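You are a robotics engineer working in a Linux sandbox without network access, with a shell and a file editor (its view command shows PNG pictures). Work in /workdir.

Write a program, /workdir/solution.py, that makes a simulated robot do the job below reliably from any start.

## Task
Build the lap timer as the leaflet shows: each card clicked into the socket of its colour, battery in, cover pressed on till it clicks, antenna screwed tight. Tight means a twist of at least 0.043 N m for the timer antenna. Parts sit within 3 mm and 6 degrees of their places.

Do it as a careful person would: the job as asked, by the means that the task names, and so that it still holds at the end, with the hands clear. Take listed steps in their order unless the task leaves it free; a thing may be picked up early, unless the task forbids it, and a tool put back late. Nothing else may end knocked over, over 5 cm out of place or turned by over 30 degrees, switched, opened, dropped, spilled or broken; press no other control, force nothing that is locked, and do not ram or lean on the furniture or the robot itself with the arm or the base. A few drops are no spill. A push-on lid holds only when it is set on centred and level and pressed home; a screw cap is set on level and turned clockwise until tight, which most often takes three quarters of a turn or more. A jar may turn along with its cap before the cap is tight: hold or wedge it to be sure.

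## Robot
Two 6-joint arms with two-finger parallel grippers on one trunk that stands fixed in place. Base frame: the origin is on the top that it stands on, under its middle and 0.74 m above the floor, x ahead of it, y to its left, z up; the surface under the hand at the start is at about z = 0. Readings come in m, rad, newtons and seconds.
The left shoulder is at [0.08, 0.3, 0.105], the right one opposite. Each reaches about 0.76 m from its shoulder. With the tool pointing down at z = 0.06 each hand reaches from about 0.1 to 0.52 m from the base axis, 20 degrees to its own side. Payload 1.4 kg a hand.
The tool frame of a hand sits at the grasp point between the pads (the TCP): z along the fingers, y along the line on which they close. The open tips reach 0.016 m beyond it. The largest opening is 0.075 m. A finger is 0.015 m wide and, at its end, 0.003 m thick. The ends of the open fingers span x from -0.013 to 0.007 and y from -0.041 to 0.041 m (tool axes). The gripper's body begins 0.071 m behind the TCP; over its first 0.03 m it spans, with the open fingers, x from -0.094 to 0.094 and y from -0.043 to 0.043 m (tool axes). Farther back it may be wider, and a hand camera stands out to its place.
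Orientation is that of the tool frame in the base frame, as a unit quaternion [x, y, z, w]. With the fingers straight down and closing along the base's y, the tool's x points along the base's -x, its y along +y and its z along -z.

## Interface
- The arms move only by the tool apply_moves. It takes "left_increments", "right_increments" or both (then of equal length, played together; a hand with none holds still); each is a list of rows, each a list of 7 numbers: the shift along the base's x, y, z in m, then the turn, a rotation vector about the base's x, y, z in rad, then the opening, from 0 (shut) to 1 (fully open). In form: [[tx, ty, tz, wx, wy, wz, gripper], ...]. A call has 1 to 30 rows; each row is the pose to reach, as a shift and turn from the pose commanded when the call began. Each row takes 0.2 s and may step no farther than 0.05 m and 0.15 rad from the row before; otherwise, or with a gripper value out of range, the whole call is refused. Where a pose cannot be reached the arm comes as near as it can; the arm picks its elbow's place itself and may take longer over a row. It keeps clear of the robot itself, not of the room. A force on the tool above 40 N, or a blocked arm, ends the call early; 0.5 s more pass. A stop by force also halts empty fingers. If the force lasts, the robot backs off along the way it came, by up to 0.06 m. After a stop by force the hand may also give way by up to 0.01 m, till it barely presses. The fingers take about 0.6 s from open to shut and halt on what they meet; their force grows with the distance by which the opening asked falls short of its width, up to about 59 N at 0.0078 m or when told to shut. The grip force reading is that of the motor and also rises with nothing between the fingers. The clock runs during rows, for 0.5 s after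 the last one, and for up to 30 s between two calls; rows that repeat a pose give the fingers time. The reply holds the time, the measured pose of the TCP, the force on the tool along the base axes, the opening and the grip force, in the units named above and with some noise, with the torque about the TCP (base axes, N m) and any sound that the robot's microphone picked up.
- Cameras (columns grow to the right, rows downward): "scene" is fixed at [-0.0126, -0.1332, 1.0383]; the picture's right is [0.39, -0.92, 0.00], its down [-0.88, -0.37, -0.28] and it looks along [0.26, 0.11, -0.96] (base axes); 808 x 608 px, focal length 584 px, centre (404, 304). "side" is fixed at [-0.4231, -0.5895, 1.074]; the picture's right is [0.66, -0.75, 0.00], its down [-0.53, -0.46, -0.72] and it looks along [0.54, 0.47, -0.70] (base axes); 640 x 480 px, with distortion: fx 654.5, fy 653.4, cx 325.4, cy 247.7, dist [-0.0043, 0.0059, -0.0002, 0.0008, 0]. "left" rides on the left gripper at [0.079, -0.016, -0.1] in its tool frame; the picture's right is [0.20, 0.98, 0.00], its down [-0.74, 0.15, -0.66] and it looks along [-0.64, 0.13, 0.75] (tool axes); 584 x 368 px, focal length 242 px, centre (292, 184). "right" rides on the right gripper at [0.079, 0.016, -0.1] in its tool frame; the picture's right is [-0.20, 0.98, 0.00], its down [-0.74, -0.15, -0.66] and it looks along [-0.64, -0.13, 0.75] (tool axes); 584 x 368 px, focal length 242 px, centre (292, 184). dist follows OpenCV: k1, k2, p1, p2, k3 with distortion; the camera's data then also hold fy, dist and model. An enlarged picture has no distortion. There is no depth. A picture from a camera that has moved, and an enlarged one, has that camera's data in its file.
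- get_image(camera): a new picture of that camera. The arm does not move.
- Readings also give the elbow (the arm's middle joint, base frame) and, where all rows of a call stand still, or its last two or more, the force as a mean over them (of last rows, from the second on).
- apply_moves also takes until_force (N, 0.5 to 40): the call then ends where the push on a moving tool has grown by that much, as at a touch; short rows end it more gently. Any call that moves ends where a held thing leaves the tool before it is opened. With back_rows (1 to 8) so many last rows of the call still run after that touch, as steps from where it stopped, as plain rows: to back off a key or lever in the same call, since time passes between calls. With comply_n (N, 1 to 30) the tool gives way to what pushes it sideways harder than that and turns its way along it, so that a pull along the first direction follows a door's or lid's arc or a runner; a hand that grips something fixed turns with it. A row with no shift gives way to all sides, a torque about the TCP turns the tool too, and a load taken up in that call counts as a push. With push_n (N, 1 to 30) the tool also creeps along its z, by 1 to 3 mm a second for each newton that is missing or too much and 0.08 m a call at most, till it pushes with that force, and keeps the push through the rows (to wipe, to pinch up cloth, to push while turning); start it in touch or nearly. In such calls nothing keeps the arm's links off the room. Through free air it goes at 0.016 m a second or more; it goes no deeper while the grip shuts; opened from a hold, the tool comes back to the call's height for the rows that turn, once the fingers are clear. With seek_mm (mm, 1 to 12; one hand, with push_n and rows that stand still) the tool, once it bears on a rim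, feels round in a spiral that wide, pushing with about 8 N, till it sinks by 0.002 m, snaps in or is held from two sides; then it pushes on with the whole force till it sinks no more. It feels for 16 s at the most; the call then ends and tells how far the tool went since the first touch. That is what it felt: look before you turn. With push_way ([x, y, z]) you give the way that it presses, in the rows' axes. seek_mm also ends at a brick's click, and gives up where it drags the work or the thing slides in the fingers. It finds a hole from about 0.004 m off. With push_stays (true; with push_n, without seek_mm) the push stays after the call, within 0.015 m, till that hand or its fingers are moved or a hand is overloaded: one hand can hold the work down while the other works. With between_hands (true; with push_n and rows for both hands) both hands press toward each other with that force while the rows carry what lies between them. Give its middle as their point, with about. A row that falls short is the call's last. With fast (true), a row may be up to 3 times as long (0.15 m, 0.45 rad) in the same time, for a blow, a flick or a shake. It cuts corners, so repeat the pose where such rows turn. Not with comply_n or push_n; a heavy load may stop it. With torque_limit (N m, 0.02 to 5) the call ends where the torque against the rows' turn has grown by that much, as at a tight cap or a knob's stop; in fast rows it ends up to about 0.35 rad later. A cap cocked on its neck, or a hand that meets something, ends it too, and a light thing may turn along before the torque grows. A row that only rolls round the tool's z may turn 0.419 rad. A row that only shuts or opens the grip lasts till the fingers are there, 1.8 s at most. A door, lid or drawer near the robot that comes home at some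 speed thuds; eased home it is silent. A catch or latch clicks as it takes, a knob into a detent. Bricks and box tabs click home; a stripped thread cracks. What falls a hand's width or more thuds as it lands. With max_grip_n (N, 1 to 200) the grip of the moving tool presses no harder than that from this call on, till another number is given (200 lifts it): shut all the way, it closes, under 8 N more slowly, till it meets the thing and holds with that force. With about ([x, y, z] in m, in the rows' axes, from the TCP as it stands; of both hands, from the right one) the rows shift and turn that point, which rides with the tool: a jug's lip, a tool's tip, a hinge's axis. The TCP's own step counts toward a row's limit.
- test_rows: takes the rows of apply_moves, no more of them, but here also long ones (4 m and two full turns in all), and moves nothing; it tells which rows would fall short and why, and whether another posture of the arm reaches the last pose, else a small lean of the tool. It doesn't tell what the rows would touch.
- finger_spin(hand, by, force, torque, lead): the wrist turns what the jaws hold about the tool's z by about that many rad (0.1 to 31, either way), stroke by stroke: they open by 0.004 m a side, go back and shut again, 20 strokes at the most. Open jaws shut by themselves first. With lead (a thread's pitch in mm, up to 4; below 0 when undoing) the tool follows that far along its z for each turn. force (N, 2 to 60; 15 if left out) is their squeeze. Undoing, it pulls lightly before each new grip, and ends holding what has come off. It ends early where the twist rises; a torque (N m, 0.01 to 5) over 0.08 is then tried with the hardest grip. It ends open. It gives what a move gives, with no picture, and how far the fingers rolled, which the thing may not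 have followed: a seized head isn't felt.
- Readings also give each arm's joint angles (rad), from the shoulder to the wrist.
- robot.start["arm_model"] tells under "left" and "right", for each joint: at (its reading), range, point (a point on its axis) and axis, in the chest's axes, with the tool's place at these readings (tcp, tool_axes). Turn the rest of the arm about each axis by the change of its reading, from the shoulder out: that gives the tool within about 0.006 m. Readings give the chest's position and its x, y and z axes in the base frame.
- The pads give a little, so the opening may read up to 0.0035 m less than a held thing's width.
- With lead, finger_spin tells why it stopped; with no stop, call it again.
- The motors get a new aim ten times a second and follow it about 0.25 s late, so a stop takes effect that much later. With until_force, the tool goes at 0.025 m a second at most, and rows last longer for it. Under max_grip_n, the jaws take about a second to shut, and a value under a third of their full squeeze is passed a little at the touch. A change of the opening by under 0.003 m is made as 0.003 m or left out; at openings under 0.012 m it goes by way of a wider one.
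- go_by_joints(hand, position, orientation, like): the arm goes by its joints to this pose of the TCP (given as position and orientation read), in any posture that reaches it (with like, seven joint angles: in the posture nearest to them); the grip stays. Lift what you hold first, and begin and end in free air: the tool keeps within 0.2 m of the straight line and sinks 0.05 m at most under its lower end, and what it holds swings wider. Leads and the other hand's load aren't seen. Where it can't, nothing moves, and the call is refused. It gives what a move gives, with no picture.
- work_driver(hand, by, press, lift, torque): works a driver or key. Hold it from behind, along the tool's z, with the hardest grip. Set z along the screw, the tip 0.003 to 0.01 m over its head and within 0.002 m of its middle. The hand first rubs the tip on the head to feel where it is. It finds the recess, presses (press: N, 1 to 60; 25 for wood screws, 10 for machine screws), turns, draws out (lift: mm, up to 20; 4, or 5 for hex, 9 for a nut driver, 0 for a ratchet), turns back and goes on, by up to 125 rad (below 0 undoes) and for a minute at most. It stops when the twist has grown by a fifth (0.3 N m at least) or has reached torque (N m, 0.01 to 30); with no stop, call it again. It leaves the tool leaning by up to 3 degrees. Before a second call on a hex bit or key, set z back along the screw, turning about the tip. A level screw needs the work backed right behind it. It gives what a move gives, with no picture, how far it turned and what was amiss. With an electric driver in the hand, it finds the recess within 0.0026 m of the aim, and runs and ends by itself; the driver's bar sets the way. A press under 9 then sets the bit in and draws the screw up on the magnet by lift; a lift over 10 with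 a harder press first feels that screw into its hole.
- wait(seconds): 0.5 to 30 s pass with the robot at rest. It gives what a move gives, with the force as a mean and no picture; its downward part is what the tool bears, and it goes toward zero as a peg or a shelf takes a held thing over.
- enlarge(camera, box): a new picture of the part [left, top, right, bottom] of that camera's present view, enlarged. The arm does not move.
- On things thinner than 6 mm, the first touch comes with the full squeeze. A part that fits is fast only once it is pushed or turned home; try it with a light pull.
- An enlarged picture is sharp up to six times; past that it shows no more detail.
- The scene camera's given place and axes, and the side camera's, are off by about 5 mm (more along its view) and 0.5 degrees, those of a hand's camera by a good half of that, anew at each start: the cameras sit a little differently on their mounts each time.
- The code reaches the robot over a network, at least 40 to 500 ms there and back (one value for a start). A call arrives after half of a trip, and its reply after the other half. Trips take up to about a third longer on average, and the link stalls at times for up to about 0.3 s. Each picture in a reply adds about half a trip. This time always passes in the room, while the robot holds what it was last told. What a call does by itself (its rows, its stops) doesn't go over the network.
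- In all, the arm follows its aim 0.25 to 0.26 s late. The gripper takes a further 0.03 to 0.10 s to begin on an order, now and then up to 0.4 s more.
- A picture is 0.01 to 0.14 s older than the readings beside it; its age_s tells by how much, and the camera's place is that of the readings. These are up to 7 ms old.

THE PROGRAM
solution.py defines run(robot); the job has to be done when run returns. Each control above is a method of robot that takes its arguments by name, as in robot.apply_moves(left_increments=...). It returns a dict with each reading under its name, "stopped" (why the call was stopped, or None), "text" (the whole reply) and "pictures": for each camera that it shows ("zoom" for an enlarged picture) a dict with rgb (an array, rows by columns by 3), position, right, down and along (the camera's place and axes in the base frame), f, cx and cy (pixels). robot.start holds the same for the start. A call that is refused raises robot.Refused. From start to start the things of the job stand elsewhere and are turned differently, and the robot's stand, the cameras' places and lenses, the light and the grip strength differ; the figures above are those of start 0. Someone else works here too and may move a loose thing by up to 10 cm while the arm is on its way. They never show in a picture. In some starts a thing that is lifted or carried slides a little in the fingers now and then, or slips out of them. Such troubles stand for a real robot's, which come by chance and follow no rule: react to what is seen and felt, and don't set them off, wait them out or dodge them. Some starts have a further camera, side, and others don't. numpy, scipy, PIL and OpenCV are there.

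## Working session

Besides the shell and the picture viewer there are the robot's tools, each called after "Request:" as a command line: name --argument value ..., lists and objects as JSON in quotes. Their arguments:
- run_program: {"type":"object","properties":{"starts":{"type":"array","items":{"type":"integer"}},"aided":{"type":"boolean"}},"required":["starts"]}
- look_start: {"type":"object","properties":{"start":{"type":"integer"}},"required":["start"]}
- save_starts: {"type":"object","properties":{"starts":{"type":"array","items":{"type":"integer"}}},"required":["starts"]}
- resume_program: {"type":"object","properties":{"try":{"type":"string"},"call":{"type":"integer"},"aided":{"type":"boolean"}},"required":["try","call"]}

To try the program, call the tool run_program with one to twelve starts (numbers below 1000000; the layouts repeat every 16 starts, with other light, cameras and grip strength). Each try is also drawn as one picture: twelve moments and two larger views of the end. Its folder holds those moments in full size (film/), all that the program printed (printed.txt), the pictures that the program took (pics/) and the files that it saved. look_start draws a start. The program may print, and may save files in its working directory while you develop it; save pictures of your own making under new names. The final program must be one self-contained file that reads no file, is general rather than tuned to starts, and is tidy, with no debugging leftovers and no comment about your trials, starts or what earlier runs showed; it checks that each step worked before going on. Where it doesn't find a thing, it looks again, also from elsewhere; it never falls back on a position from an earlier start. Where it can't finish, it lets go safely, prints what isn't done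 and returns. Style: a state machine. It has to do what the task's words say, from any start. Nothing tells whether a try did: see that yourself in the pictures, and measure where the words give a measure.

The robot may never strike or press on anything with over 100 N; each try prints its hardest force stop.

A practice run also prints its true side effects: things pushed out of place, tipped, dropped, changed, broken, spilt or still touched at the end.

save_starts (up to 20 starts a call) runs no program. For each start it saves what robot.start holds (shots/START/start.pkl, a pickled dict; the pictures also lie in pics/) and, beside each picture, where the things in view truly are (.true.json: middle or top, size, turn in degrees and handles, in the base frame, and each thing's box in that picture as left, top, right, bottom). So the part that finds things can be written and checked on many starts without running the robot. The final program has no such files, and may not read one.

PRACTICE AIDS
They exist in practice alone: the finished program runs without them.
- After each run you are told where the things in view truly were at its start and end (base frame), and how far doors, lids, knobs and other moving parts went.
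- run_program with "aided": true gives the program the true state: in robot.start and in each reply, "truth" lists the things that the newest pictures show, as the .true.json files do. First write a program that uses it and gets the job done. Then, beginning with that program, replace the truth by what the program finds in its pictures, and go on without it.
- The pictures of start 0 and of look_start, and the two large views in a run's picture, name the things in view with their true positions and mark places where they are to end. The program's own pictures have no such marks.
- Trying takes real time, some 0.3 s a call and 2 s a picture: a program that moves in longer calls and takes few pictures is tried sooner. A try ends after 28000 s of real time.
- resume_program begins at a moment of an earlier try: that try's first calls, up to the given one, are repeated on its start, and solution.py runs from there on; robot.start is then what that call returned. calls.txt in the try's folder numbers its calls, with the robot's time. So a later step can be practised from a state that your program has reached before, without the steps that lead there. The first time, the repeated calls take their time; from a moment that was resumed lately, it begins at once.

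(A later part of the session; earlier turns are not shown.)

```bash
cd /workdir; cat src/p6*.py
```

```text
# ------------------------------------------------------------------------------------------- plans

DOWN = turn(Y, np.pi)
HOVER = 40  # mm above a grip from which the hand looks and comes down
STANDOFF = 45  # mm between the hands before and after a part changes over
TAKING_PLAY = 15 * MM  # how much wider than the part the left hand opens for that

# Tool is where the hand closes, on a part of that width; direct tells that the part need not be laid down again.
# With a sweep the hand does not close there, but moves by it and so pushes the part along the bench.
Grip = namedtuple('Grip', 'score arm tool opening in_hand width direct sweep', defaults=[None] * 4)


def stroke(pose, heights):
    return [shift(z=height) @ pose for height in heights]


def overlook(grip):
    """The tool's pose and opening from which the hand looks at the part. Narrow fingers would hide it."""
    return (shift(z=HOVER) @ grip.tool, grip.opening) if grip.sweep is None else (shift(z=2 * HOVER) @ grip.tool, 60 * MM)


def lead_in(part):
    """How high above its seat a part is carried in, mm."""
    return 25 if part.kind == 'antenna' else 48


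class Planner:
    """Chooses grips and places that the arms reach without touching anything else."""

    def __init__(self, left, right, timer, things):
        self.left, self.right, self.timer, self.things = left, right, timer, things
        self.rng, self.avoided = np.random.default_rng(0), []

    def avoid(self, grip):
        """Counts against a grip that has not worked."""
        self.avoided.append(grip)

    def reaches(self, part, in_hand):
        """The seats that the left hand reaches with a part held like this: (room to its own arm, roll, pose)."""
        for seat in part.seats:
            tool = self.timer.pose @ seat @ inv(in_hand)
            qs = self.left.solve(stroke(tool, (-3, lead_in(part))), spare=.04)
            if qs is not None and (part.kind != 'antenna' or tool[:3, X] @ self.timer.pose[:3, X] < .3):
                hand, _, upper_arm = self.left.balls(qs, opening=30 * MM)
                yield gap_between(hand, upper_arm), np.abs(qs[:, 5]).max(), self.timer.pose @ seat

    def seat_for(self, part, in_hand):
        """The seat that the left hand reaches best with a part held like this, or None."""
        options = [(50 * min(room, .04) - roll, seat) for room, roll, seat in self.reaches(part, in_hand) if room > -5 * MM]
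        return max(options, key=lambda option: option[0])[1] if options else None

    @staticmethod
    def takings_from(part, in_hand):
        """The ways to take a part from the right hand in which the hands stand at least square to each other, and
        the fingers either cross or keep well apart."""
        giver, found = hand_balls(part.width(in_hand[Y, :3]), -1), []
        for taking in part.takings:
            tool, taker = in_hand @ taking, hand_balls(part.width(taking[:3, Y]) + TAKING_PLAY, 1)
            if tool[Z, Z] < .1 and (abs(tool[Y, X]) > .9 and tool[X, Z] < -.8 or
                                    gap_between(giver[None], np.c_[carry(tool, taker[:, :3]), taker[:, 3]][None]) > 9 * MM):
                found.append(taking)
        return found

    def taking_for(self, part):
        """The plainest way for the left hand to take a part that leaves it room enough at the seat."""
        return max(self.takings_from(part, self.right.in_hand) or part.takings,
                   key=lambda taking: min(max([-1] + [room for room, *_ in self.reaches(part, inv(taking))]), 18 * MM))

    def is_direct(self, arm, part, in_hand):
        """Whether a part held like this can go on toward its seat without being laid down."""
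        if arm is self.right:
            return bool(self.takings_from(part, in_hand))
        if part.kind == 'card':
            square = in_hand[Z, X] > .85 and abs(in_hand[Y, Z]) > .9
        elif part.kind == 'antenna':
            square = -in_hand[Z, Z] > .99
        else:
            square = -in_hand[Z, Z] > .95 and abs(in_hand[Y, Y]) > .9 and abs(in_hand[X, 3]) < 12 * MM
        return square and self.seat_for(part, in_hand) is not None

    @staticmethod
    def tool_poses(part, pose, plain):
        """Ways to close on a resting part from above: (cost, tool, the part's pose once held, width)."""
        level = levelled(pose, pose[Z, 3])
        leans = apart(level, pose)[1] > 4 * DEG
        up = np.abs(level[Z, :3]).argmax()
        low, high = part.blocks[0].T
        bite = min(part.bite * MM, high[up] - low[up] - 1.5 * MM)
        slides = {'card': (4.5,), 'cover': (0, -30, 30)}.get(part.kind, (0,))
        by_knob, by_nut = part.kind == 'antenna' and up == Z, part.kind == 'antenna' and up != Z
        for base, yaw in itertools.product((pose, level) if leans else (level,), yaws(20 if by_knob else 90)):
            axes = base[:3, :3] @ level[:3, :3].T @ (turn(Z, heading(level, up)) @ yaw @ DOWN)[:3, :3]
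            closing = np.abs(axes[:, Y] @ base[:3, :3]).argmax()
            width = (part.high - part.low)[closing]
            if width > FULL_OPENING - 12 * MM:
                continue
            for slide, tilt, rise in itertools.product(slides, (0,) if plain else (0, -12, 12, -24, 24, -34, 34), (0,) if plain else (0, 2, 4)):
                middle = (part.low + part.high) / 2
                if closing != X and up != X:
                    middle[X] = slide * MM
                if by_nut:
                    middle[Z], width = NUT_Z * MM, NUT_WIDTH * MM
                pad = frame(axes, carry(base, middle)) @ turn(Y, tilt * DEG)
                reach = max(6.7 * np.cos(tilt * DEG) + 6.5 * abs(np.sin(tilt * DEG)), TIPS - 9) * MM
                lift = (part.high - part.low)[up] / 2 - bite + reach + rise * MM
                tool = frame(origin=-lift * axes[:, Z]) @ pad @ shift(-1, 0, -9)
                cost = .04 * abs(tilt) + .6 * rise + .03 * abs(slide) + .7 * (closing == X and not by_knob) + leans * (base is level)
                yield cost, tool, base, width

    def grips(self, part, pose, arms, plain=False, direct_only=False):
        found = []
        for cost, tool, base, width in self.tool_poses(part, pose, plain):
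            for arm in arms:
                qs = arm.solve(stroke(tool, (0, 8, 20, HOVER)))
                direct = qs is not None and self.is_direct(arm, part, inv(tool) @ base)
                if qs is None or direct_only and not direct:
                    continue
                for gap, extra in ((7 * MM, 0), (3.5 * MM, 1)):
                    room = arm.clearance(qs, opening=width + 2 * gap, ignore=[part], alone=True) / MM
                    room = min(room, arm.clearance(qs[-1], opening=width + 2 * gap, ignore=[part], alone=True) / MM / 3)
                    if room > .5:
                        score = min(room, 5) + min(arm.spare(qs), .2) * 5 - cost - extra + 4 * direct * (room > 1.2)
                        found.append(Grip(score, arm, tool, width + 2 * gap, inv(tool) @ base, width, direct))
                    if room > 4:
                        break
        return found

    def sweeps(self, part):
        """Shifts that slide a part freely along the bench to where it can be gripped: (merit there, shift)."""
        points, level = carry(part.pose, surface(part)), levelled(part.pose, 0)
        if points[:, Z].min() > 3 * MM or points[:, Z].max() > 45 * MM:
            return
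        for yaw, length in itertools.product(yaws(45), (35, 70, 105)):
            step = (turn(Z, heading(level, np.abs(level[Z, :3]).argmax())) @ yaw)[:3, X] * length * MM
            gaps = np.array([gaps_to_things(as_balls(points + share * step), around(part, self.things)) for share in np.linspace(0, 1, 9)])
            end = frame(origin=step) @ part.pose
            if np.all(gaps >= np.minimum(gaps[0] - MM, 8 * MM)) and end[X, 3] > 20 * MM and abs(end[Y, 3]) < .48:
                grips = self.grips(part, end, (self.left, self.right), plain=True)
                if grips:
                    yield min(max(grip.score for grip in grips), 6) + 100 * min(gaps[-1].min(), .04), step

    def nudges(self, part):
        """Ways to push a part out of a tight place with the fingertips."""
        points, opening, found = carry(part.pose, surface(part)), 4 * MM, []
        leans = [(X, 0), *itertools.product((X, Y), (-15, 15, -30, 30))]
        for (merit, step), arm, aside, yaw, (axis, tilt) in itertools.product(
                self.sweeps(part), (self.left, self.right), (0, -6, 6), yaws(30), leans):
            ahead = step / np.linalg.norm(step)
            tool = turn(Z, np.arctan2(ahead[Y], ahead[X])) @ shift(y=aside) @ yaw @ DOWN @ turn(axis, tilt * DEG) @ shift(-1, 0, -TIPS)
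            tool[:3, 3] += (*points.mean(0)[:2], 4 * MM)
            balls = hand_balls(opening, arm.sign)
            centres = carry(tool, balls[:, :3])
            low = centres[:, Z] - balls[:, 3] < points[:, Z].max()
            tool[:3, 3] -= ahead * ((centres @ ahead + balls[:, 3])[low].max() - (points @ ahead).min() + 5 * MM)
            qs = arm.solve(stroke(tool, (2 * HOVER, HOVER, 20)) + [frame(origin=share * step) @ tool for share in np.linspace(0, 1, 6)])
            if qs is None:
                continue
            gaps = arm.gaps(qs, opening=opening, ignore=[part], alone=True) / MM
            if gaps.min() > 2 and arm.clearance(qs[0], opening=60 * MM, alone=True) > 5 * MM:
                cost = .01 * abs(tilt) + .04 * abs(aside) + .5 * abs(yaw[X, X] * yaw[X, Y])
                found.append(Grip((merit + min(*gaps[:-3], 12)) / 8 - 2.5 - cost, arm, tool, opening, sweep=step))
        return found

    def best_grip(self, part):
        """The best grip or, for want of a good one, nudge, with a leaning toward one that a hand is already over."""
        def merit(grip):
            distance, angle = apart(grip.arm.tool, overlook(grip)[0])
            tried = sum(other.arm is grip.arm and np.all(np.less(apart(other.tool, grip.tool), (15 * MM, 10 * DEG))) for other in self.avoided)
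            return grip.score + (distance < 30 * MM and angle < 20 * DEG) - 3 * tried

        def ranking():
            grips = sorted(self.grips(part, part.pose, (self.left, self.right)), key=merit, reverse=True)
            yield from (grip for grip in grips if merit(grip) > 0)
            yield from sorted([grip for grip in grips if merit(grip) <= 0] + self.nudges(part), key=merit, reverse=True)

        for grip in ranking():
            way = stroke(grip.tool, (HOVER, 20, 8, 0))
            way += [] if grip.sweep is None else [frame(origin=share * grip.sweep) @ grip.tool for share in (.25, .5, .75, 1)]
            if not grip.arm.meets_body(grip.arm.solve(way, spare=0), grip.opening + 4 * MM):
                return grip
            self.avoid(grip)
        raise Trouble(f'no hand can get at the {part.name}')

    def free_place(self, arm):
        """Where the arm can set down what it holds so that it can be taken up directly: the tool's pose."""
        part, rng, options = arm.held, self.rng, []
        resting = frame(levelled(DOWN @ arm.in_hand, 0)[:3, :3])
        topples = part.kind == 'card' and abs(resting[Z, Z]) < .5
        if topples:
            resting = turn(X, 40 * DEG) @ resting
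        resting[Z, 3] = -carry(resting, surface(part))[:, Z].min()
        for attempt in range(3000):
            place = frame(origin=(rng.uniform(.1, .42), rng.uniform(-.2, .2), 0))
            pose = place @ turn(Z, rng.uniform(-np.pi, np.pi)) @ resting
            tool = pose @ inv(arm.in_hand)
            room = min(gaps_to_things(as_balls(carry(pose, surface(part))), around(part, self.things)))
            qs = arm.solve(stroke(tool, (0, 15, HOVER)), spare=.1) if room > (30 if topples else 12) * MM else None
            if qs is None or arm.clearance(qs[1:], alone=True) < 8 * MM:
                continue
            grips = [] if topples else self.grips(part, pose, (self.left, self.right), plain=True, direct_only=True)
            merit = max((grip.score for grip in grips), default=-20 * abs(place[Y, 3]))
            options.append((merit + 50 * min(room, .04) - 2 * apart(tool, arm.tool)[0], tool))
            if len(options) > 150 or len(options) > 40 and max(option[0] for option in options) > 10:
                break
        if not options:
            raise Trouble(f'there is no place to lay the {part.name} down')
        return max(options, key=lambda option: option[0])[1]

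    def meeting(self, hold):
        """Postures of the right and the left arm for passing what the right hand holds to a hold on it. The hands
        lean toward each other about alike, and stay low."""
        left, right, rng, options = self.left, self.right, self.rng, []
        passing = inv(right.in_hand @ hold)
        alike = frame(Rotation.align_vectors([(0, 1, 0)], [passing[:3, Z] - (0, 0, 1)])[0].as_matrix())
        for attempt in range(9000):
            place = shift(*rng.uniform((230, -45, 65), (340, 105, 115 + attempt / 45)))
            taking = place @ twist(np.r_[0, 0, 0, rng.normal(0, .3, 3)]) @ turn(Y, rng.uniform(-np.pi, np.pi)) @ alike
            lefts = left.solve([taking @ shift(z=-STANDOFF), taking], spare=.1)
            rights = right.solve([taking @ passing, taking @ passing @ shift(z=-STANDOFF)], spare=.1)
            if rights is None or lefts is None or min(right.clearance(rights, alone=True), left.clearance(lefts, alone=True)) < 18 * MM:
                continue
            options.append((min(right.spare(rights), left.spare(lefts), .3) - 3 * taking[Z, 3], rights[0], lefts[0]))
            if len(options) == 60:
                break
        if not options:
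            raise Trouble('there is no room for the hands to meet')
        return max(options, key=lambda option: option[0])[1:]

    def tucks(self, part, seat):
        """Ways for the left tool, the roomiest first, that dip one corner of the part past the rim, slide it into
        its place and then level the part."""
        left, (dip, inward, beyond, along, across), options = self.left, part.tuck, []
        place = frame(self.timer.pose[:3, :3], seat[:3, 3])
        steps = (1, inward, -3), (1, inward, dip), (1, beyond, dip + .5), (0, .6 * beyond, dip + 1)
        for side in (1, -1):
            corner = frame(origin=(part.high[X], side * part.high[Y], part.low[Z]))
            way = [place @ shift(-offset, -side * offset, part.engage - depth) @ corner @ turn(Y, lean * along * DEG)
                   @ turn(X, -side * lean * across * DEG) @ inv(corner) @ inv(place) @ seat @ inv(left.in_hand)
                   for lean, offset, depth in steps]
            qs = left.solve(way, spare=.02)
            if qs is not None:
                options.append((left.gaps(qs)[-2:].min(), way))
        return [way for room, way in sorted(options, key=lambda option: -option[0]) if room > 0]

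    def lookout(self, part, seat):
        """A posture from which the right camera sees a seat from the battery's end, or None."""
        if part.kind == 'antenna':
            return None
        bearing = heading(self.timer.pose, Z) / DEG
        found = vantages(self.right, seat[:3, 3], (.18, .45), (bearing - 35, bearing + 35), (28, 42), count=60)
        tucks = self.tucks(part, seat)[:1] if part.tuck else []
        tools = stroke(seat @ inv(self.left.in_hand), (0, 35)) + [way[0] for way in tucks]
        busy = np.hstack(self.left.balls(self.left.solve(tools, spare=0)))
        found = [q for q in found if gap_between(busy, np.hstack(self.right.balls(q))) > ELBOW_ROOM + 25 * MM]
        return min(found, key=lambda q: apart(self.right.forward(q) @ self.right.mount, seat)[0], default=None)
```

```bash
cd /workdir; cat src/p7*.py
```

```text
# --------------------------------------------------------------------------------------------- job

State = enum.Enum('State', 'SURVEY CALIBRATE SCOUT CHOOSE FIND APPROACH NUDGE GRASP LAY_DOWN HAND_OVER '
                           'ALIGN PRESS SET_ON SCREW UNSCREW CHECK RECOVER FINISH')
MOST_VISITS = 10  # to any one state for any one part
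TIGHTENING = .1  # N m, with a good margin over what counts as tight
SPINNING_HOLD = 40 * MM  # from the tool to the antenna's middle; held farther out, it would escape the fingers
LEAST_SCREWING = 10  # rad; an antenna that gets tight sooner is cross-threaded


class Job:
    """The state machine. Each state is the method of its name and returns the next state."""

    def __init__(self, robot):
        self.robot = robot
        self.timer, self.holder, self.stand, self.fence, rig = make_timer(), make_holder(), make_stand(), make_fence(), make_rig()
        self.parts = [make_card(colour) for colour in CARD_COLOURS] + [make_battery(), make_cover(), make_antenna()]
        self.things = [self.stand, self.fence, rig, self.timer, self.holder, *self.parts]
        self.arms = self.left, self.right = [Arm(robot, side, self.things) for side in ('left', 'right')]
        self.left.other, self.right.other = self.right, self.left
        self.eyes = Eyes(robot, self.arms, self.timer, rig, self.things)
        self.planner = Planner(self.left, self.right, self.timer, self.things)
        self.part = self.grip = self.seat = self.failed = None
        self.visits, self.rolled, self.felt_home = Counter(), 0, False

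    def run(self, state=State.SURVEY):
        while state is not State.FINISH and self.visits[state, self.part] < MOST_VISITS:
            self.visits[state, self.part] += 1
            try:
                state = getattr(self, state.name.lower())()
            except (Trouble, self.robot.Refused, ValueError, ArithmeticError) as trouble:
                print(f'Trying again, as {trouble}.')
                self.failed, state = self.failed if state is State.RECOVER else state, State.RECOVER
        self.finish()

    # Getting to know the bench

    def survey(self):
        """Folds the arms away and finds everything on the bench."""
        if self.eyes.overview is None:
            for arm in self.arms:
                arm.play(arm.spaced([arm.joints, arm.joints - (0, .14, 0, 0, 0, 0), REST], .04))
        self.eyes.look_over()
        if self.eyes.find([self.timer]):
            raise Trouble('the timer is not in sight')
        self.eyes.anchor_fixed()
        self.eyes.look_over()
        self.eyes.find([self.holder, *self.parts])
        if not self.eyes.find_obstacles():
            self.fence.pose = shift(y=self.timer.pose[Y, 3] / MM - 300)
        return State.CALIBRATE

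    def calibrate(self):
        self.eyes.calibrate()
        self.stand.pose = levelled(self.left.stand, 0)
        return State.CHOOSE if self.fence.pose is None else State.SCOUT

    def scout(self):
        """Looks over the fence, with a hand's camera, for obstacles that the fixed cameras do not show."""
        self.eyes.find_obstacles([(x, y, .1) for x in (.25, .45, .35) for y in (-.3, -.2, -.4)])
        self.fence.pose = None
        return State.CHOOSE

    def choose(self):
        """Takes the next part in the leaflet's order, and follows any that have been moved."""
        waiting = [part for part in self.parts if not part.fitted]
        if not waiting:
            return State.FINISH
        self.part = waiting[0]
        moved = self.eyes.look_over([part for part in waiting if part.pose is not None])
        for part in moved:
            part.lose(part.pose, fallen=False)
        self.eyes.find(moved)
        return State.FIND if self.part.pose is None else State.APPROACH

    def find(self):
        """Looks for the part from everywhere. If it is not seen, it may not be lying as it should."""
        part = self.part
        if part.pose is not None:
            part.lose(part.pose, fallen=False)
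        points = [(x, y, 0) for y in (.05, .25, .45, -.1, -.3) for x in (.12, .38)]
        if self.eyes.find([part], [part.last_seen] * 3 + points * part.fallen):
            part.fallen = True
            raise Trouble(f'the {part.name} is not in sight')
        return State.APPROACH

    # Picking up

    def approach(self):
        """Brings a hand over the part and sees from there how it lies."""
        part = self.part
        for arm in self.arms:
            arm.correction = arm.stand
        grip = self.grip = self.planner.best_grip(part)
        for _ in range(4):
            arm = grip.arm
            arm.other.rest()
            over, arm.opening = overlook(grip)
            arm.travel(arm.solve([over], spare=0)[0])
            seen = self.eyes.examine(self.eyes.on[arm], part, part.pose, 15 * MM)
            if seen.quality < .5:
                self.planner.avoid(grip)
                return State.FIND
            drift = seen.pose[:3, 3] - part.pose[:3, 3]
            trusted = np.array([np.linalg.norm(drift[:2]) < 15 * MM] * 2 + [abs(drift[Z]) < 9 * MM])
            local = frame(origin=-drift * trusted)
            part.pose, arm.correction = local @ seen.pose, local @ arm.correction
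            grip = self.grip = self.planner.best_grip(part)
            distance, angle = apart(arm.tool, overlook(grip)[0])
            if grip.arm is arm and distance < 15 * MM and angle < 15 * DEG:
                return State.GRASP if grip.sweep is None else State.NUDGE
        raise Trouble(f'there is no steady view of the {part.name}')

    def come_down(self):
        grip, arm = self.grip, self.grip.arm
        arm.opening = grip.opening
        arm.settle(shift(z=self.part.bite + 8) @ grip.tool, 2.5 * MM)
        arm.glide(shift(z=1.5) @ grip.tool)
        arm.settle(grip.tool, 1.2 * MM)

    def nudge(self):
        """Pushes the part along the bench to where a hand can get at it."""
        grip, arm = self.grip, self.grip.arm
        arm.grip(grip.opening)
        self.come_down()
        arm.glide(frame(origin=grip.sweep) @ grip.tool, step=4 * MM)
        back = frame(origin=.9 * grip.sweep) @ grip.tool
        arm.glide(back, shift(z=HOVER) @ back)
        self.part.pose = frame(origin=grip.sweep) @ self.part.pose
        self.planner.avoid(grip)
        return State.FIND

    def grasp(self):
        """Comes down, closes on the part and lifts it."""
        part, grip, arm = self.part, self.grip, self.grip.arm
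        self.come_down()
        arm.grip(0, max_grip_n=part.squeeze)
        if abs(arm.width - grip.width + MM) > 4 * MM:
            part.fallen = True
            raise Trouble(f'the {arm.side} hand missed the {part.name}')
        arm.held, arm.in_hand, arm.held_width = part, grip.in_hand, grip.width
        arm.glide(shift(z=HOVER) @ grip.tool)
        self.eyes.measure_held(arm)
        arm.correction = arm.stand
        return self.onward(arm) if grip.direct else State.LAY_DOWN

    def onward(self, arm):
        return State.HAND_OVER if arm is self.right else State.ALIGN

    def lay_down(self):
        """Sets the part down where the proper hand can take it."""
        arm, part = self.left if self.left.held else self.right, self.part
        arm.other.rest()
        tool = self.planner.free_place(arm)
        arm.travel(arm.solve([shift(z=HOVER) @ tool])[0])
        self.eyes.measure_held(arm)
        tool = shift(z=.5 - carry(tool @ arm.in_hand, surface(arm.held))[:, Z].min() / MM) @ tool
        arm.glide(shift(z=2) @ tool)
        with contextlib.suppress(Blocked):
            arm.settle(tool, 1.5 * MM)
        self.let_go(arm, 7 * MM)
        arm.glide(arm.tool @ shift(z=-20), shift(z=20) @ arm.tool @ shift(z=-20))
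        part.fallen = part.pose[Z, Z] < .95
        if part.fallen:
            return State.FIND
        part.pose = levelled(part.pose, part.height)
        return State.APPROACH

    @staticmethod
    def let_go(arm, gap):
        arm.held.pose, arm.held = arm.tool @ arm.in_hand, None
        arm.grip(arm.held_width + 2 * gap)

    def hand_over(self):
        """The left hand takes a card by its faces, or a part that has tumbled by its top, from the right hand."""
        left, right, part = self.left, self.right, self.part
        hold = self.planner.taking_for(part)
        width = part.width(hold[:3, Y])
        left.rest()
        giving, taking = self.planner.meeting(hold)
        right.travel(giving)
        left.opening = width + TAKING_PLAY
        left.travel(taking)
        self.eyes.measure_held(right)
        pose = right.tool @ right.in_hand
        for standoff in (22, 0):
            view = self.eyes.on[left].look(surroundings(part, pose, 14 * MM))
            seen = fit([view], part.shape, pose, (3, 3, 3, 1, 1, 1), enough=.6)
            pose = seen.pose if seen.quality > .3 else pose
            left.settle(pose @ hold @ shift(z=-standoff), 3 * MM if standoff else MM)
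        left.grip(0, max_grip_n=200 if part.kind == 'card' else part.squeeze)
        if abs(left.width - width + MM) > 4 * MM:
            raise Trouble(f'the left hand missed the {part.name}')
        self.let_go(right, 8 * MM)
        left.held, left.in_hand, left.held_width = part, inv(hold), width
        right.glide(right.tool @ shift(z=-STANDOFF))
        left.glide(left.tool @ shift(z=-20))
        self.eyes.measure_held(left)
        return State.ALIGN

    # Fitting

    def over_seat(self, height):
        """The left tool's pose that holds the part so many mm above its seat."""
        return shift(z=height) @ self.seat @ inv(self.left.in_hand)

    def height(self):
        """How many mm the part in the left hand is above its seat."""
        return ((self.left.tool @ self.left.in_hand)[Z, 3] - self.seat[Z, 3]) / MM

    def check_hold(self):
        if not self.planner.is_direct(self.left, self.part, self.left.in_hand):
            raise Trouble(f'the {self.part.name} has slid too far in the fingers')

    def align(self):
        """Holds the part just over its seat, as seen from both hands."""
        part, left, right = self.part, self.left, self.right
        self.seat = self.planner.seat_for(part, left.in_hand)
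        if self.seat is None:
            return State.LAY_DOWN
        distance, angle = apart(left.tool, self.over_seat(lead_in(part)))
        if distance > 15 * MM or angle > 10 * DEG:
            right.rest()
            left.travel(left.solve([self.over_seat(lead_in(part))], spare=0)[0])
            lookout = self.planner.lookout(part, self.seat)
            if lookout is not None:
                right.travel(lookout)
        self.eyes.measure_held(left)
        self.check_hold()
        left.settle(self.over_seat(lead_in(part) - 5), 4 * MM)
        left.glide(self.over_seat(part.engage + 7))
        for _ in range(4):
            seen = self.eyes.measure_at_timer(part, left.tool @ left.in_hand)
            if seen.quality < .35:
                raise Trouble(f'the {part.name} is not seen in the hand')
            left.in_hand = inv(left.tool) @ seen.pose
            self.check_hold()
            distance, angle = apart(seen.pose, shift(z=part.engage + 5) @ self.seat)
            if distance < 3.5 * MM and angle < 2 * DEG:
                left.settle(self.over_seat(part.engage + 2), .5 * MM, left.in_hand)
                return State.SET_ON if part.kind == 'antenna' else State.PRESS
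            left.settle(self.over_seat(part.engage + 5), 1.5 * MM)
        raise Trouble(f'the {part.name} does not line up')

    def press(self):
        """Pushes the part home, and lets go of it there."""
        part, left = self.part, self.left
        left.heard = ''
        tucks = self.planner.tucks(part, self.seat) if part.tuck else []
        if tucks:
            way = tucks[(self.visits[State.PRESS, part] - 1) % len(tucks)]
            left.settle(way[0], MM, left.in_hand)
            if left.glide(*way[1:], step=MM):
                raise Trouble(f'the {part.name} could not be tucked in')
            log('   tucked', six(inv(self.seat) @ left.tool @ left.in_hand), left.reply['left_force'])
        left.glide(self.over_seat(0), step=2 * MM)
        log('   down', six(inv(self.seat) @ left.tool @ left.in_hand), left.reply['left_force'])
        if part.kind == 'battery' and self.height() > part.engage - 2:
            raise Trouble('the battery stands on the rim of its bay')
        for more, options in [(0, {}), (7, {})] + [(7, {'seek_mm': 3})] * (part.kind == 'card'):
            left.push(part.push + more, **options)
            log('   pushed', more, options, six(inv(self.seat) @ left.tool @ left.in_hand), left.reply['left_force'])
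            self.felt_home = self.height() < 2.5 and ('snap' in left.heard or 'click' in left.heard)
            if self.felt_home or part.kind == 'battery' and self.height() < 2.5:
                break
        height = self.height()
        left.ease_off()
        log('   eased', six(inv(self.seat) @ left.tool @ left.in_hand), left.reply['left_force'])
        if not self.felt_home and height > (2.5 if part.kind == 'battery' else 0):
            raise Trouble(f'the {part.name} did not go home')
        self.let_go(left, 4 * MM)
        log('   opened', six(inv(self.seat) @ left.tool @ left.in_hand), left.reply['left_force'])
        left.glide(shift(z=35) @ left.tool)
        return State.CHECK

    def set_on(self):
        """Lowers the antenna over its stud."""
        left = self.left
        left.glide(self.over_seat(0), step=2 * MM)
        left.push(self.part.push, rows=5)
        log('   pushed', six(inv(self.seat) @ left.tool @ left.in_hand), left.reply['left_force'])
        if self.height() > self.part.engage - 1.3:
            raise Trouble('the antenna did not go over its stud')
        if left.in_hand[Z, 3] > SPINNING_HOLD + 3 * MM:
            left.ease_off()
            self.let_go(left, 8 * MM)
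        left.in_hand[Z, 3] = min(left.in_hand[Z, 3], SPINNING_HOLD)
        self.rolled = 0
        return State.SCREW

    def spin(self, **options):
        """Spins the antenna with the left fingers, from a fresh hold unless they have one. Gives the reply."""
        left = self.left
        if not left.held:
            left.grip(40 * MM)
            left.regain_aim()
            left.settle(self.over_seat(2), 2 * MM)
        left.held, self.part.pose = None, self.seat
        reply = self.robot.finger_spin(hand='left', force=20, **options)
        left.take(reply, freely=False)
        log('   spun', six(inv(self.seat) @ left.tool @ left.in_hand), reply['left_force'], reply['left_torque'], reply['left_width'])
        return reply

    def screw(self):
        """Spins the antenna on until the twist stalls the fingers twice."""
        left, stalls = self.left, 0
        for _ in range(12):
            reply = self.spin(by=4.5, torque=TIGHTENING, lead=1)
            stalled, escaped = (word in (reply['stopped'] or '') for word in ('twist', 'nothing'))
            self.rolled += reply['fingers rolled']
            stalls = stalls + 1 if stalled and reply['fingers rolled'] < .7 else 0
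            if stalls == 2 or escaped:
                break
        self.felt_home = stalls == 2 and self.rolled > LEAST_SCREWING
        if not (self.felt_home or escaped):
            return State.UNSCREW
        left.grip(40 * MM)
        left.regain_aim()
        left.glide(shift(z=35) @ left.tool)
        return State.CHECK

    def unscrew(self):
        """Takes off an antenna that has jammed early, or that turns without getting tight."""
        part, left = self.part, self.left
        self.spin(by=-min(self.rolled, 20) - 4, lead=-1)
        left.grip(0, max_grip_n=part.squeeze)
        left.regain_aim()
        if left.width < left.held_width / 2:
            part.fallen = True
            self.withdraw(left)
            return State.FIND
        left.held = part
        left.glide(shift(z=15) @ left.tool)
        self.eyes.measure_held(left)
        return State.ALIGN

    def check(self):
        """Sees that the part sits in its place. If it does not, it is taken up again."""
        part = self.part
        seen = self.eyes.measure_at_timer(part, self.seat)
        log('   check', seen.quality, six(inv(self.seat) @ seen.pose))
        distance, angle = apart(self.seat, seen.pose)
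        loose = part.kind == 'antenna' and not self.felt_home
        in_place = distance < (5 if self.felt_home or loose else 3) * MM and angle < 5.5 * DEG
        if in_place if seen.quality > .3 else self.felt_home:
            if loose:
                return State.SCREW
            part.pose, part.fitted = self.seat, True
            return State.CHOOSE
        part.pose, part.fallen = seen.pose, True
        return State.APPROACH if seen.quality > .3 else State.FIND

    # When things go wrong

    def recover(self):
        """Draws the hands back and picks the job up again from what they hold."""
        if self.part is None or self.failed in (State.SCREW, State.UNSCREW, State.CHECK):
            return self.failed
        if self.failed in (State.APPROACH, State.NUDGE, State.GRASP) and self.grip:
            self.planner.avoid(self.grip)
        for arm in self.arms:
            self.withdraw(arm)
        holder = next((arm for arm in self.arms if arm.held), None)
        if holder is None:
            return State.CHOOSE if self.part.fitted else State.FIND
        fit_to_go_on = self.planner.is_direct(holder, self.part, holder.in_hand) and self.failed is not State.LAY_DOWN
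        return self.onward(holder) if fit_to_go_on and self.visits[self.onward(holder), self.part] % 3 else State.LAY_DOWN

    def withdraw(self, arm):
        """Opens an empty hand, and backs a hand away from whatever it is at."""
        if not arm.held and arm.opening == 0:
            arm.grip(min(arm.width + 16 * MM, FULL_OPENING))
        if arm.clearance(arm.joints) < 15 * MM:
            way = shift(z=30) @ arm.tool if arm.tool[Z, Z] < -.9 else arm.tool @ shift(z=-STANDOFF)
            if arm.solve([way], spare=.01) is not None:
                arm.glide(way)

    def finish(self):
        """Leaves the hands empty and clear, and tells what is not done."""
        for arm in sorted(self.arms, key=lambda arm: not arm.held):
            with contextlib.suppress(Trouble, self.robot.Refused):
                self.withdraw(arm)
                if arm.held:
                    self.lay_down()
            with contextlib.suppress(Trouble, self.robot.Refused):
                arm.rest()
        missing = [part.name for part in self.parts if not part.fitted]
        print('Not fitted: ' + ', '.join(missing) + '.' if missing else 'The lap timer is built.')


def run(robot):
    Job(robot).run()
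```

```bash
cd /workdir; cat src/p3*.py; cat dev/rs.py; cat dev/blue4.py
```

```text
# ------------------------------------------------------------------------------------------ things

CARD_COLOURS = ('red', 'yellow', 'green', 'blue', 'white')
SOCKET_TOP = 20.6
STUD_X = -109.5
NUT_Z, NUT_WIDTH = -34.5, 12.4  # of the antenna
LEAFLET_LEAN = .42


def socket_x(colour):
    return -66.8 + 26 * CARD_COLOURS.index(colour)


def half_width(colour):
    return 18.5 if colour == 'white' else 15


def walls(x, y, z, thickness, paint, radius):
    """Four walls round the opening x by y."""
    long = (x[0] - thickness, x[1] + thickness)
    return [box(*spans, z, paint, radius) for spans in (
        (long, (y, y + thickness)), (long, (-y, -y - thickness)),
        ((x[0], long[0]), (-y, y)), ((x[1], long[1]), (-y, y)))]


def timer_shape():
    """The fixed base. Its x runs from the antenna's stud to the battery bay."""
    solids = [box((-130.4, 130.4), (-37.8, 37.8), (0, 4), 'grey', .3),
              box((-84.8, 103.1), (-22.1, 22.1), (4, 11), 'board', outlined=False),
              box((-121.8, -89.6), (-15.8, 15.8), (4, 7.3), 'black', .5),
              box((107.8, 121.8), (-15.8, 15.8), (4, 7.3), 'black', .5),
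              lathe([(7.7, 7.8), (7.7, 17.4)], 'black', .5, STUD_X),
              lathe([(5, 17.9), (5, 21)], 'gold', x=STUD_X, outlined=False),
              lathe([(3, 21), (3, 26)], 'gold', x=STUD_X, outlined=False)]
    solids += walls((-84.8, 103.1), 22.1, (4, 16.5), 4.8, 'black', .8)
    solids += walls((-84.8, 103.1), 22.1, (11, SOCKET_TOP), 1.7, 'black', .3)
    for colour in CARD_COLOURS:
        x, y = socket_x(colour), half_width(colour) + .1
        solids.append(box((x - 5.1, x + 5.1), (-y, y), (11, SOCKET_TOP), colour, .5))
    for end, inward in ((52.2, 1), (99.1, -1)):
        solids.append(box((end, end - 2 * inward), (-14.6, 14.6), (11, 19.7), 'black', .2))
        solids += [box((end, end + 12 * inward), (12.6 * s, 14.6 * s), (11, 19.7), 'black', .2) for s in (1, -1)]
    return Shape(solids)


def rig_shape():
    """The thrust rig of the next job: a yellow guard over a dark plate."""
    ring = [(66 * np.cos(a), 66 * np.sin(a)) for a in np.arange(17) * np.pi / 8]
    bars = [Solid([(x * k, y * k, z) for x, y in pair for k in (.94, 1.05) for z in (2, 8)], 'yellow', outlined=False)
            for pair in zip(ring, ring[1:])]
    return Shape(bars + [box((-72, 72), (-104, 104), (-100, -94), 'black', outlined=False)])


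def yaws(step, span=360):
    return [turn(Z, angle * DEG) for angle in np.arange(0, span, step)]


def rolled(axis, angle, rise, step):
    """Attitudes, a step apart in heading, of a thing that has rolled about one of its axes and so risen by some mm."""
    return [shift(z=rise) @ yaw @ turn(axis, angle * DEG) for yaw in yaws(step)]


def from_above(height):
    """Tool poses on a part that close across it, with the pads' middle at a height."""
    return [shift(z=height) @ yaw @ turn(Y, (180 + tilt) * DEG) @ shift(-1, 0, -9) for tilt in (0, 12, -12) for yaw in yaws(180)]


class Thing:
    """Something on the bench. Blocks are boxes (x, y, z spans) that the hands must keep out of; it rests
    in one of the attitudes with its origin at the height."""

    def __init__(self, name, shape, blocks, attitudes=(), height=0, cell=0):
        self.name, self.shape, self.attitudes = name, shape, attitudes
        self.blocks, self.height, self.cell = np.array(blocks, float) * MM, height * MM, cell * MM
        self.low, self.high = self.blocks[:, :, 0].min(0), self.blocks[:, :, 1].max(0)
        self.pose, self.last_seen = None, np.array([.25, 0, 0])
        self.tumbled, self.fitted, self.fallen = [], False, False

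    def lose(self, near, fallen=True):
        """Forgets where it is, except that it should be near a pose."""
        self.pose, self.last_seen, self.fallen = None, np.r_[near[:2, 3], 0], self.fallen or fallen

    def bulk(self):
        return Shape([box(*spans, 'black', outlined=False) for spans in self.blocks / MM])

    @property
    def stances(self):
        """The groups of attitudes in which to look for it."""
        return [self.attitudes] + (self.tumbled if self.fallen else [])


# A part without a chamfer goes in corner first: the corner dips to a depth, starting so far inward of its place,
# and slides beyond that place (mm), while the part leans along and across (degrees).
Tuck = namedtuple('Tuck', 'depth inward beyond along across')


class Part(Thing):
    """A thing to be fitted. Seats are its equally good final poses on the timer, which it first touches when
    it is engage mm short of them. The fingertips reach bite mm below its top; squeeze and push are in newtons.
    Takings are the left tool's poses, the plainest first, on a part that it takes from the right hand. Tumbled
    are the groups of attitudes that it may have after a fall."""

    def __init__(self, kind, *thing, seats, engage, bite, squeeze, push, takings, tumbled, tuck=None):
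        super().__init__(*thing)
        self.kind, self.seats, self.engage, self.bite = kind, seats, engage, bite
        self.squeeze, self.push, self.tuck, self.takings, self.tumbled = squeeze, push, tuck, takings, tumbled

    def width(self, direction):
        """Its size along whichever of its axes is nearest to a direction."""
        return (self.high - self.low)[np.abs(direction).argmax()]


def make_card(colour):
    """The card's x points to its connector and its z out of a labelled face."""
    y, label = half_width(colour), 'black' if colour == 'white' else 'grey'
    shape = Shape([box((-13.5, 13.5), (-y, y), (-5.5, 5.5), colour, 1.3),
                   box((-3.5, 10.4), (4 - y, y - 4), (5.3, 5.7), label),
                   box((-3.5, 10.4), (4 - y, y - 4), (-5.3, -5.7), label),
                   box((13.5, 20.9), (3 - y, y - 3), (-2, 2), 'green' if colour != 'green' else 'gold', outlined=False)])
    blocks = [((-13.5, 13.5), (-y, y), (-5.5, 5.5)), ((13.5, 20.9), (3 - y, y - 3), (-2, 2))]
    leans = [(X, (90,)), (Y, (90, -90)), (X, (30, 60, -30, -60)), (Y, (30, 60, -30, -60))]
    return Part('card', f'{colour} card', shape, blocks, yaws(15), 5.5, 2, engage=7.4, bite=9.5, squeeze=30, push=20,
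                seats=[shift(socket_x(colour), 0, SOCKET_TOP + 13.5) @ turn(Y, 90 * DEG)],
                takings=[shift(-6.5, -1) @ turn(Y, 90 * DEG) @ turn(Z, -90 * DEG) @ turn(Y, tilt * DEG) @ shift(z=-7)
                         for tilt in (0, 8, 14, 20)],
                tumbled=[[attitude for angle in angles for attitude in rolled(axis, angle, 8, 20)] for axis, angles in leans])


def make_battery():
    """Its white band goes over the top, but not round the bottom."""
    shape = Shape([box((-23, 23), (-12, 12), (-11, 11), 'purple', 2),
                   box((-7, 7), (-12.2, 12.2), (-8.2, 11.2), 'white', 0)])
    return Part('battery', 'battery', shape, [((-23, 23), (-12, 12), (-11, 11))], yaws(15, 180), 11, 2.5,
                engage=8.7, bite=11, squeeze=35, push=12, tuck=Tuck(6, 4.5, -5, 7, 11),
                seats=[shift(75.65, 0, 22) @ yaw for yaw in yaws(180)], takings=from_above(7),
                tumbled=[rolled(X, 90, 1, 15), rolled(X, 180, 0, 15), rolled(Y, 90, 12, 15)])


def make_cover():
    vents = [box((x - 1.5, x + 1.5), (-16, 16), (18.3, 18.7), 'dark') for k in range(6) for x in (51.5 + 7 * k, -51.5 - 7 * k)]
    hollow = box((-96.8, 96.8), (-24.8, 24.8), (-18.7, -18.3), 'dark')
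    shape = Shape([box((-99, 99), (-27, 27), (-18.5, 18.5), 'orange', 1), hollow] + vents)
    return Part('cover', 'cover', shape, [((-99, 99), (-27, 27), (-18.5, 18.5))], yaws(5, 180), 18.5, 4,
                engage=4.1, bite=22, squeeze=30, push=22, tuck=Tuck(3.5, -2, 3.5, 1.2, 3.5),
                seats=[shift(9.1, 0, 35) @ yaw for yaw in yaws(180)], takings=from_above(3.5),
                tumbled=[rolled(X, 90, 8.5, 5), rolled(X, 180, 0, 5)])


def make_antenna():
    shape = Shape([lathe([(2.55, 19), (8.3, 25)], 'black'), lathe([(5.8, 24.5), (5.8, 38.5)], 'black', 2.5),
                   lathe([(2.55, -26), (2.55, 19)], 'black'),
                   lathe([(6.2, -40.5), (6.2, -28.5)], 'gold', .5), lathe([(6, -28), (3, -25)], 'gold')])
    return Part('antenna', 'antenna', shape, [((-8.3, 8.3), (-8.3, 8.3), (-41, 41))], [np.eye(4)], 45, 1.5,
                engage=6, bite=17, squeeze=25, push=3, seats=[shift(STUD_X, 0, 61) @ yaw for yaw in yaws(20)],
                takings=[shift(z=40) @ turn(Y, 180 * DEG) @ turn(Z, -90 * DEG)],
                tumbled=[rolled(Y, -88, -37.7, 6)])


def make_timer():
    blocks = [((-130.4, 130.4), (-37.8, 37.8), (-2, 4)), ((-122, 122), (-15.8, 15.8), (4, 7.3)),
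              ((-89.6, 107.8), (-26.9, 26.9), (4, SOCKET_TOP)), ((STUD_X - 8.2, STUD_X + 8.2), (-8.2, 8.2), (4, 26))]
    return Thing('timer', timer_shape(), blocks, yaws(5, 180), 2, 5)


def make_holder():
    blocks = [((-112, 112), (-26, 26), (0, 4)), ((-100, 100), (-19, 19), (4, 13))]
    return Thing('holder', Shape([box((-112.3, 112.3), (-25.7, 25.7), (0, 4), 'grey', .5)]), blocks, yaws(5, 180), 0, 5)


def make_rig():
    blocks = [((-74, 74), (-106, 106), (-100, -70)), ((-70, 70), (-94, 94), (-70, 24))]
    return Thing('thrust rig', rig_shape(), blocks, [np.eye(4)], 100, 4)


def make_leaflet():
    """A sheet that leans back from its foot."""
    blocks = [((LEAFLET_LEAN * z - 4, 200), (-222, 222), (z, z + 55)) for z in range(0, 275, 55)]
    return Thing('leaflet', None, blocks, [turn(Z, angle * DEG) for angle in range(-9, 10, 2)])


def make_stand():
    """The robot's camera pole, and the feet of its arms with the room that it keeps round them."""
    blocks = [((-x, x), (-y, y), (0, top)) for x, y, top in ((52, 28, 60), (28, 52, 60), (44, 44, 130))]
    blocks += [((-30 - .37 * z, 55 - .37 * z), (-30, 30), (z, z + 80)) for z in range(130, 600, 80)]
    blocks += [(x, (y - half, y + half), (0, top)) for y in (300, -300)
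               for x, half, top in (((22, 108), 104, 6), ((36, 90), 112, 60), ((15, 105), 50, 62))]
    stand = Thing('stand', None, blocks)
    stand.pose = np.eye(4)
    return stand


def make_fence():
    """Room for whatever may stand, as yet unseen, on the bench to the right of its origin."""
    return Thing('fence', None, [((130, 700), (-700, 0), (0, 130)), ((410, 700), (-700, 0), (130, 275))])


def finger_solids(width):
    """Both fingers in the tool frame, for an opening in metres."""
    levels = [(14.7, -5.3, 7.5, 0, 3), (-10, -24.3, 8.3, 0, 6.4), (-40, -53, 9.2, 2.5, 17.5), (-68, -88, 11, 4, 30)]
    solids = []
    for side in (1, -1):
        rings = [[(x, side * (width / 2 / MM + y), z) for x, y in ((back, inner), (front, inner), (front - 1, outer), (back / 2, outer))]
                 for z, back, front, inner, outer in levels]
        solids += [Solid(rings[k] + rings[k + 1], 'black', outlined=k < 2) for k in range(3)]
    return solids


def hand_shape(width):
    return Shape(finger_solids(width) + [box((-90, 8), (-55, 55), (-200, -68), 'black', outlined=False)])


# offline restore of a saved state
from pl1 import *
import types
def restored(path):
    src=open('/workdir/dev/debug.py').read(); a=src.index('def restore'); b=src.index('class Counting'); exec(src[a:b],globals())
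    r=R(); r.start=pickle.load(open(os.path.dirname(path)+'/first.pkl','rb')); job=Job(r); restore(job,path); return job
from rs import *
job=restored('/workdir/runs/027_start3/state0290APPROACH.pkl'); part=job.part; pl=job.planner; print(part.pose[:3,3])
t=time.time(); N=pl.nudges(part); print(time.time()-t,len(N))
for g in sorted(N,key=lambda g:-g.score)[:16]:
    qs=g.arm.solve([frame(origin=s*g.sweep)@g.tool for s in np.linspace(0,1,6)],spare=0); gp=g.arm.gaps(qs,opening=.004,ignore=[part],alone=True)*1000
    print('%.2f'%g.score,g.arm.side,g.tool[:3,3].round(3),g.tool[:3,X].round(1),g.tool[:3,Z].round(1),g.sweep.round(3),gp[0].round(),gp[-3:].round())
```

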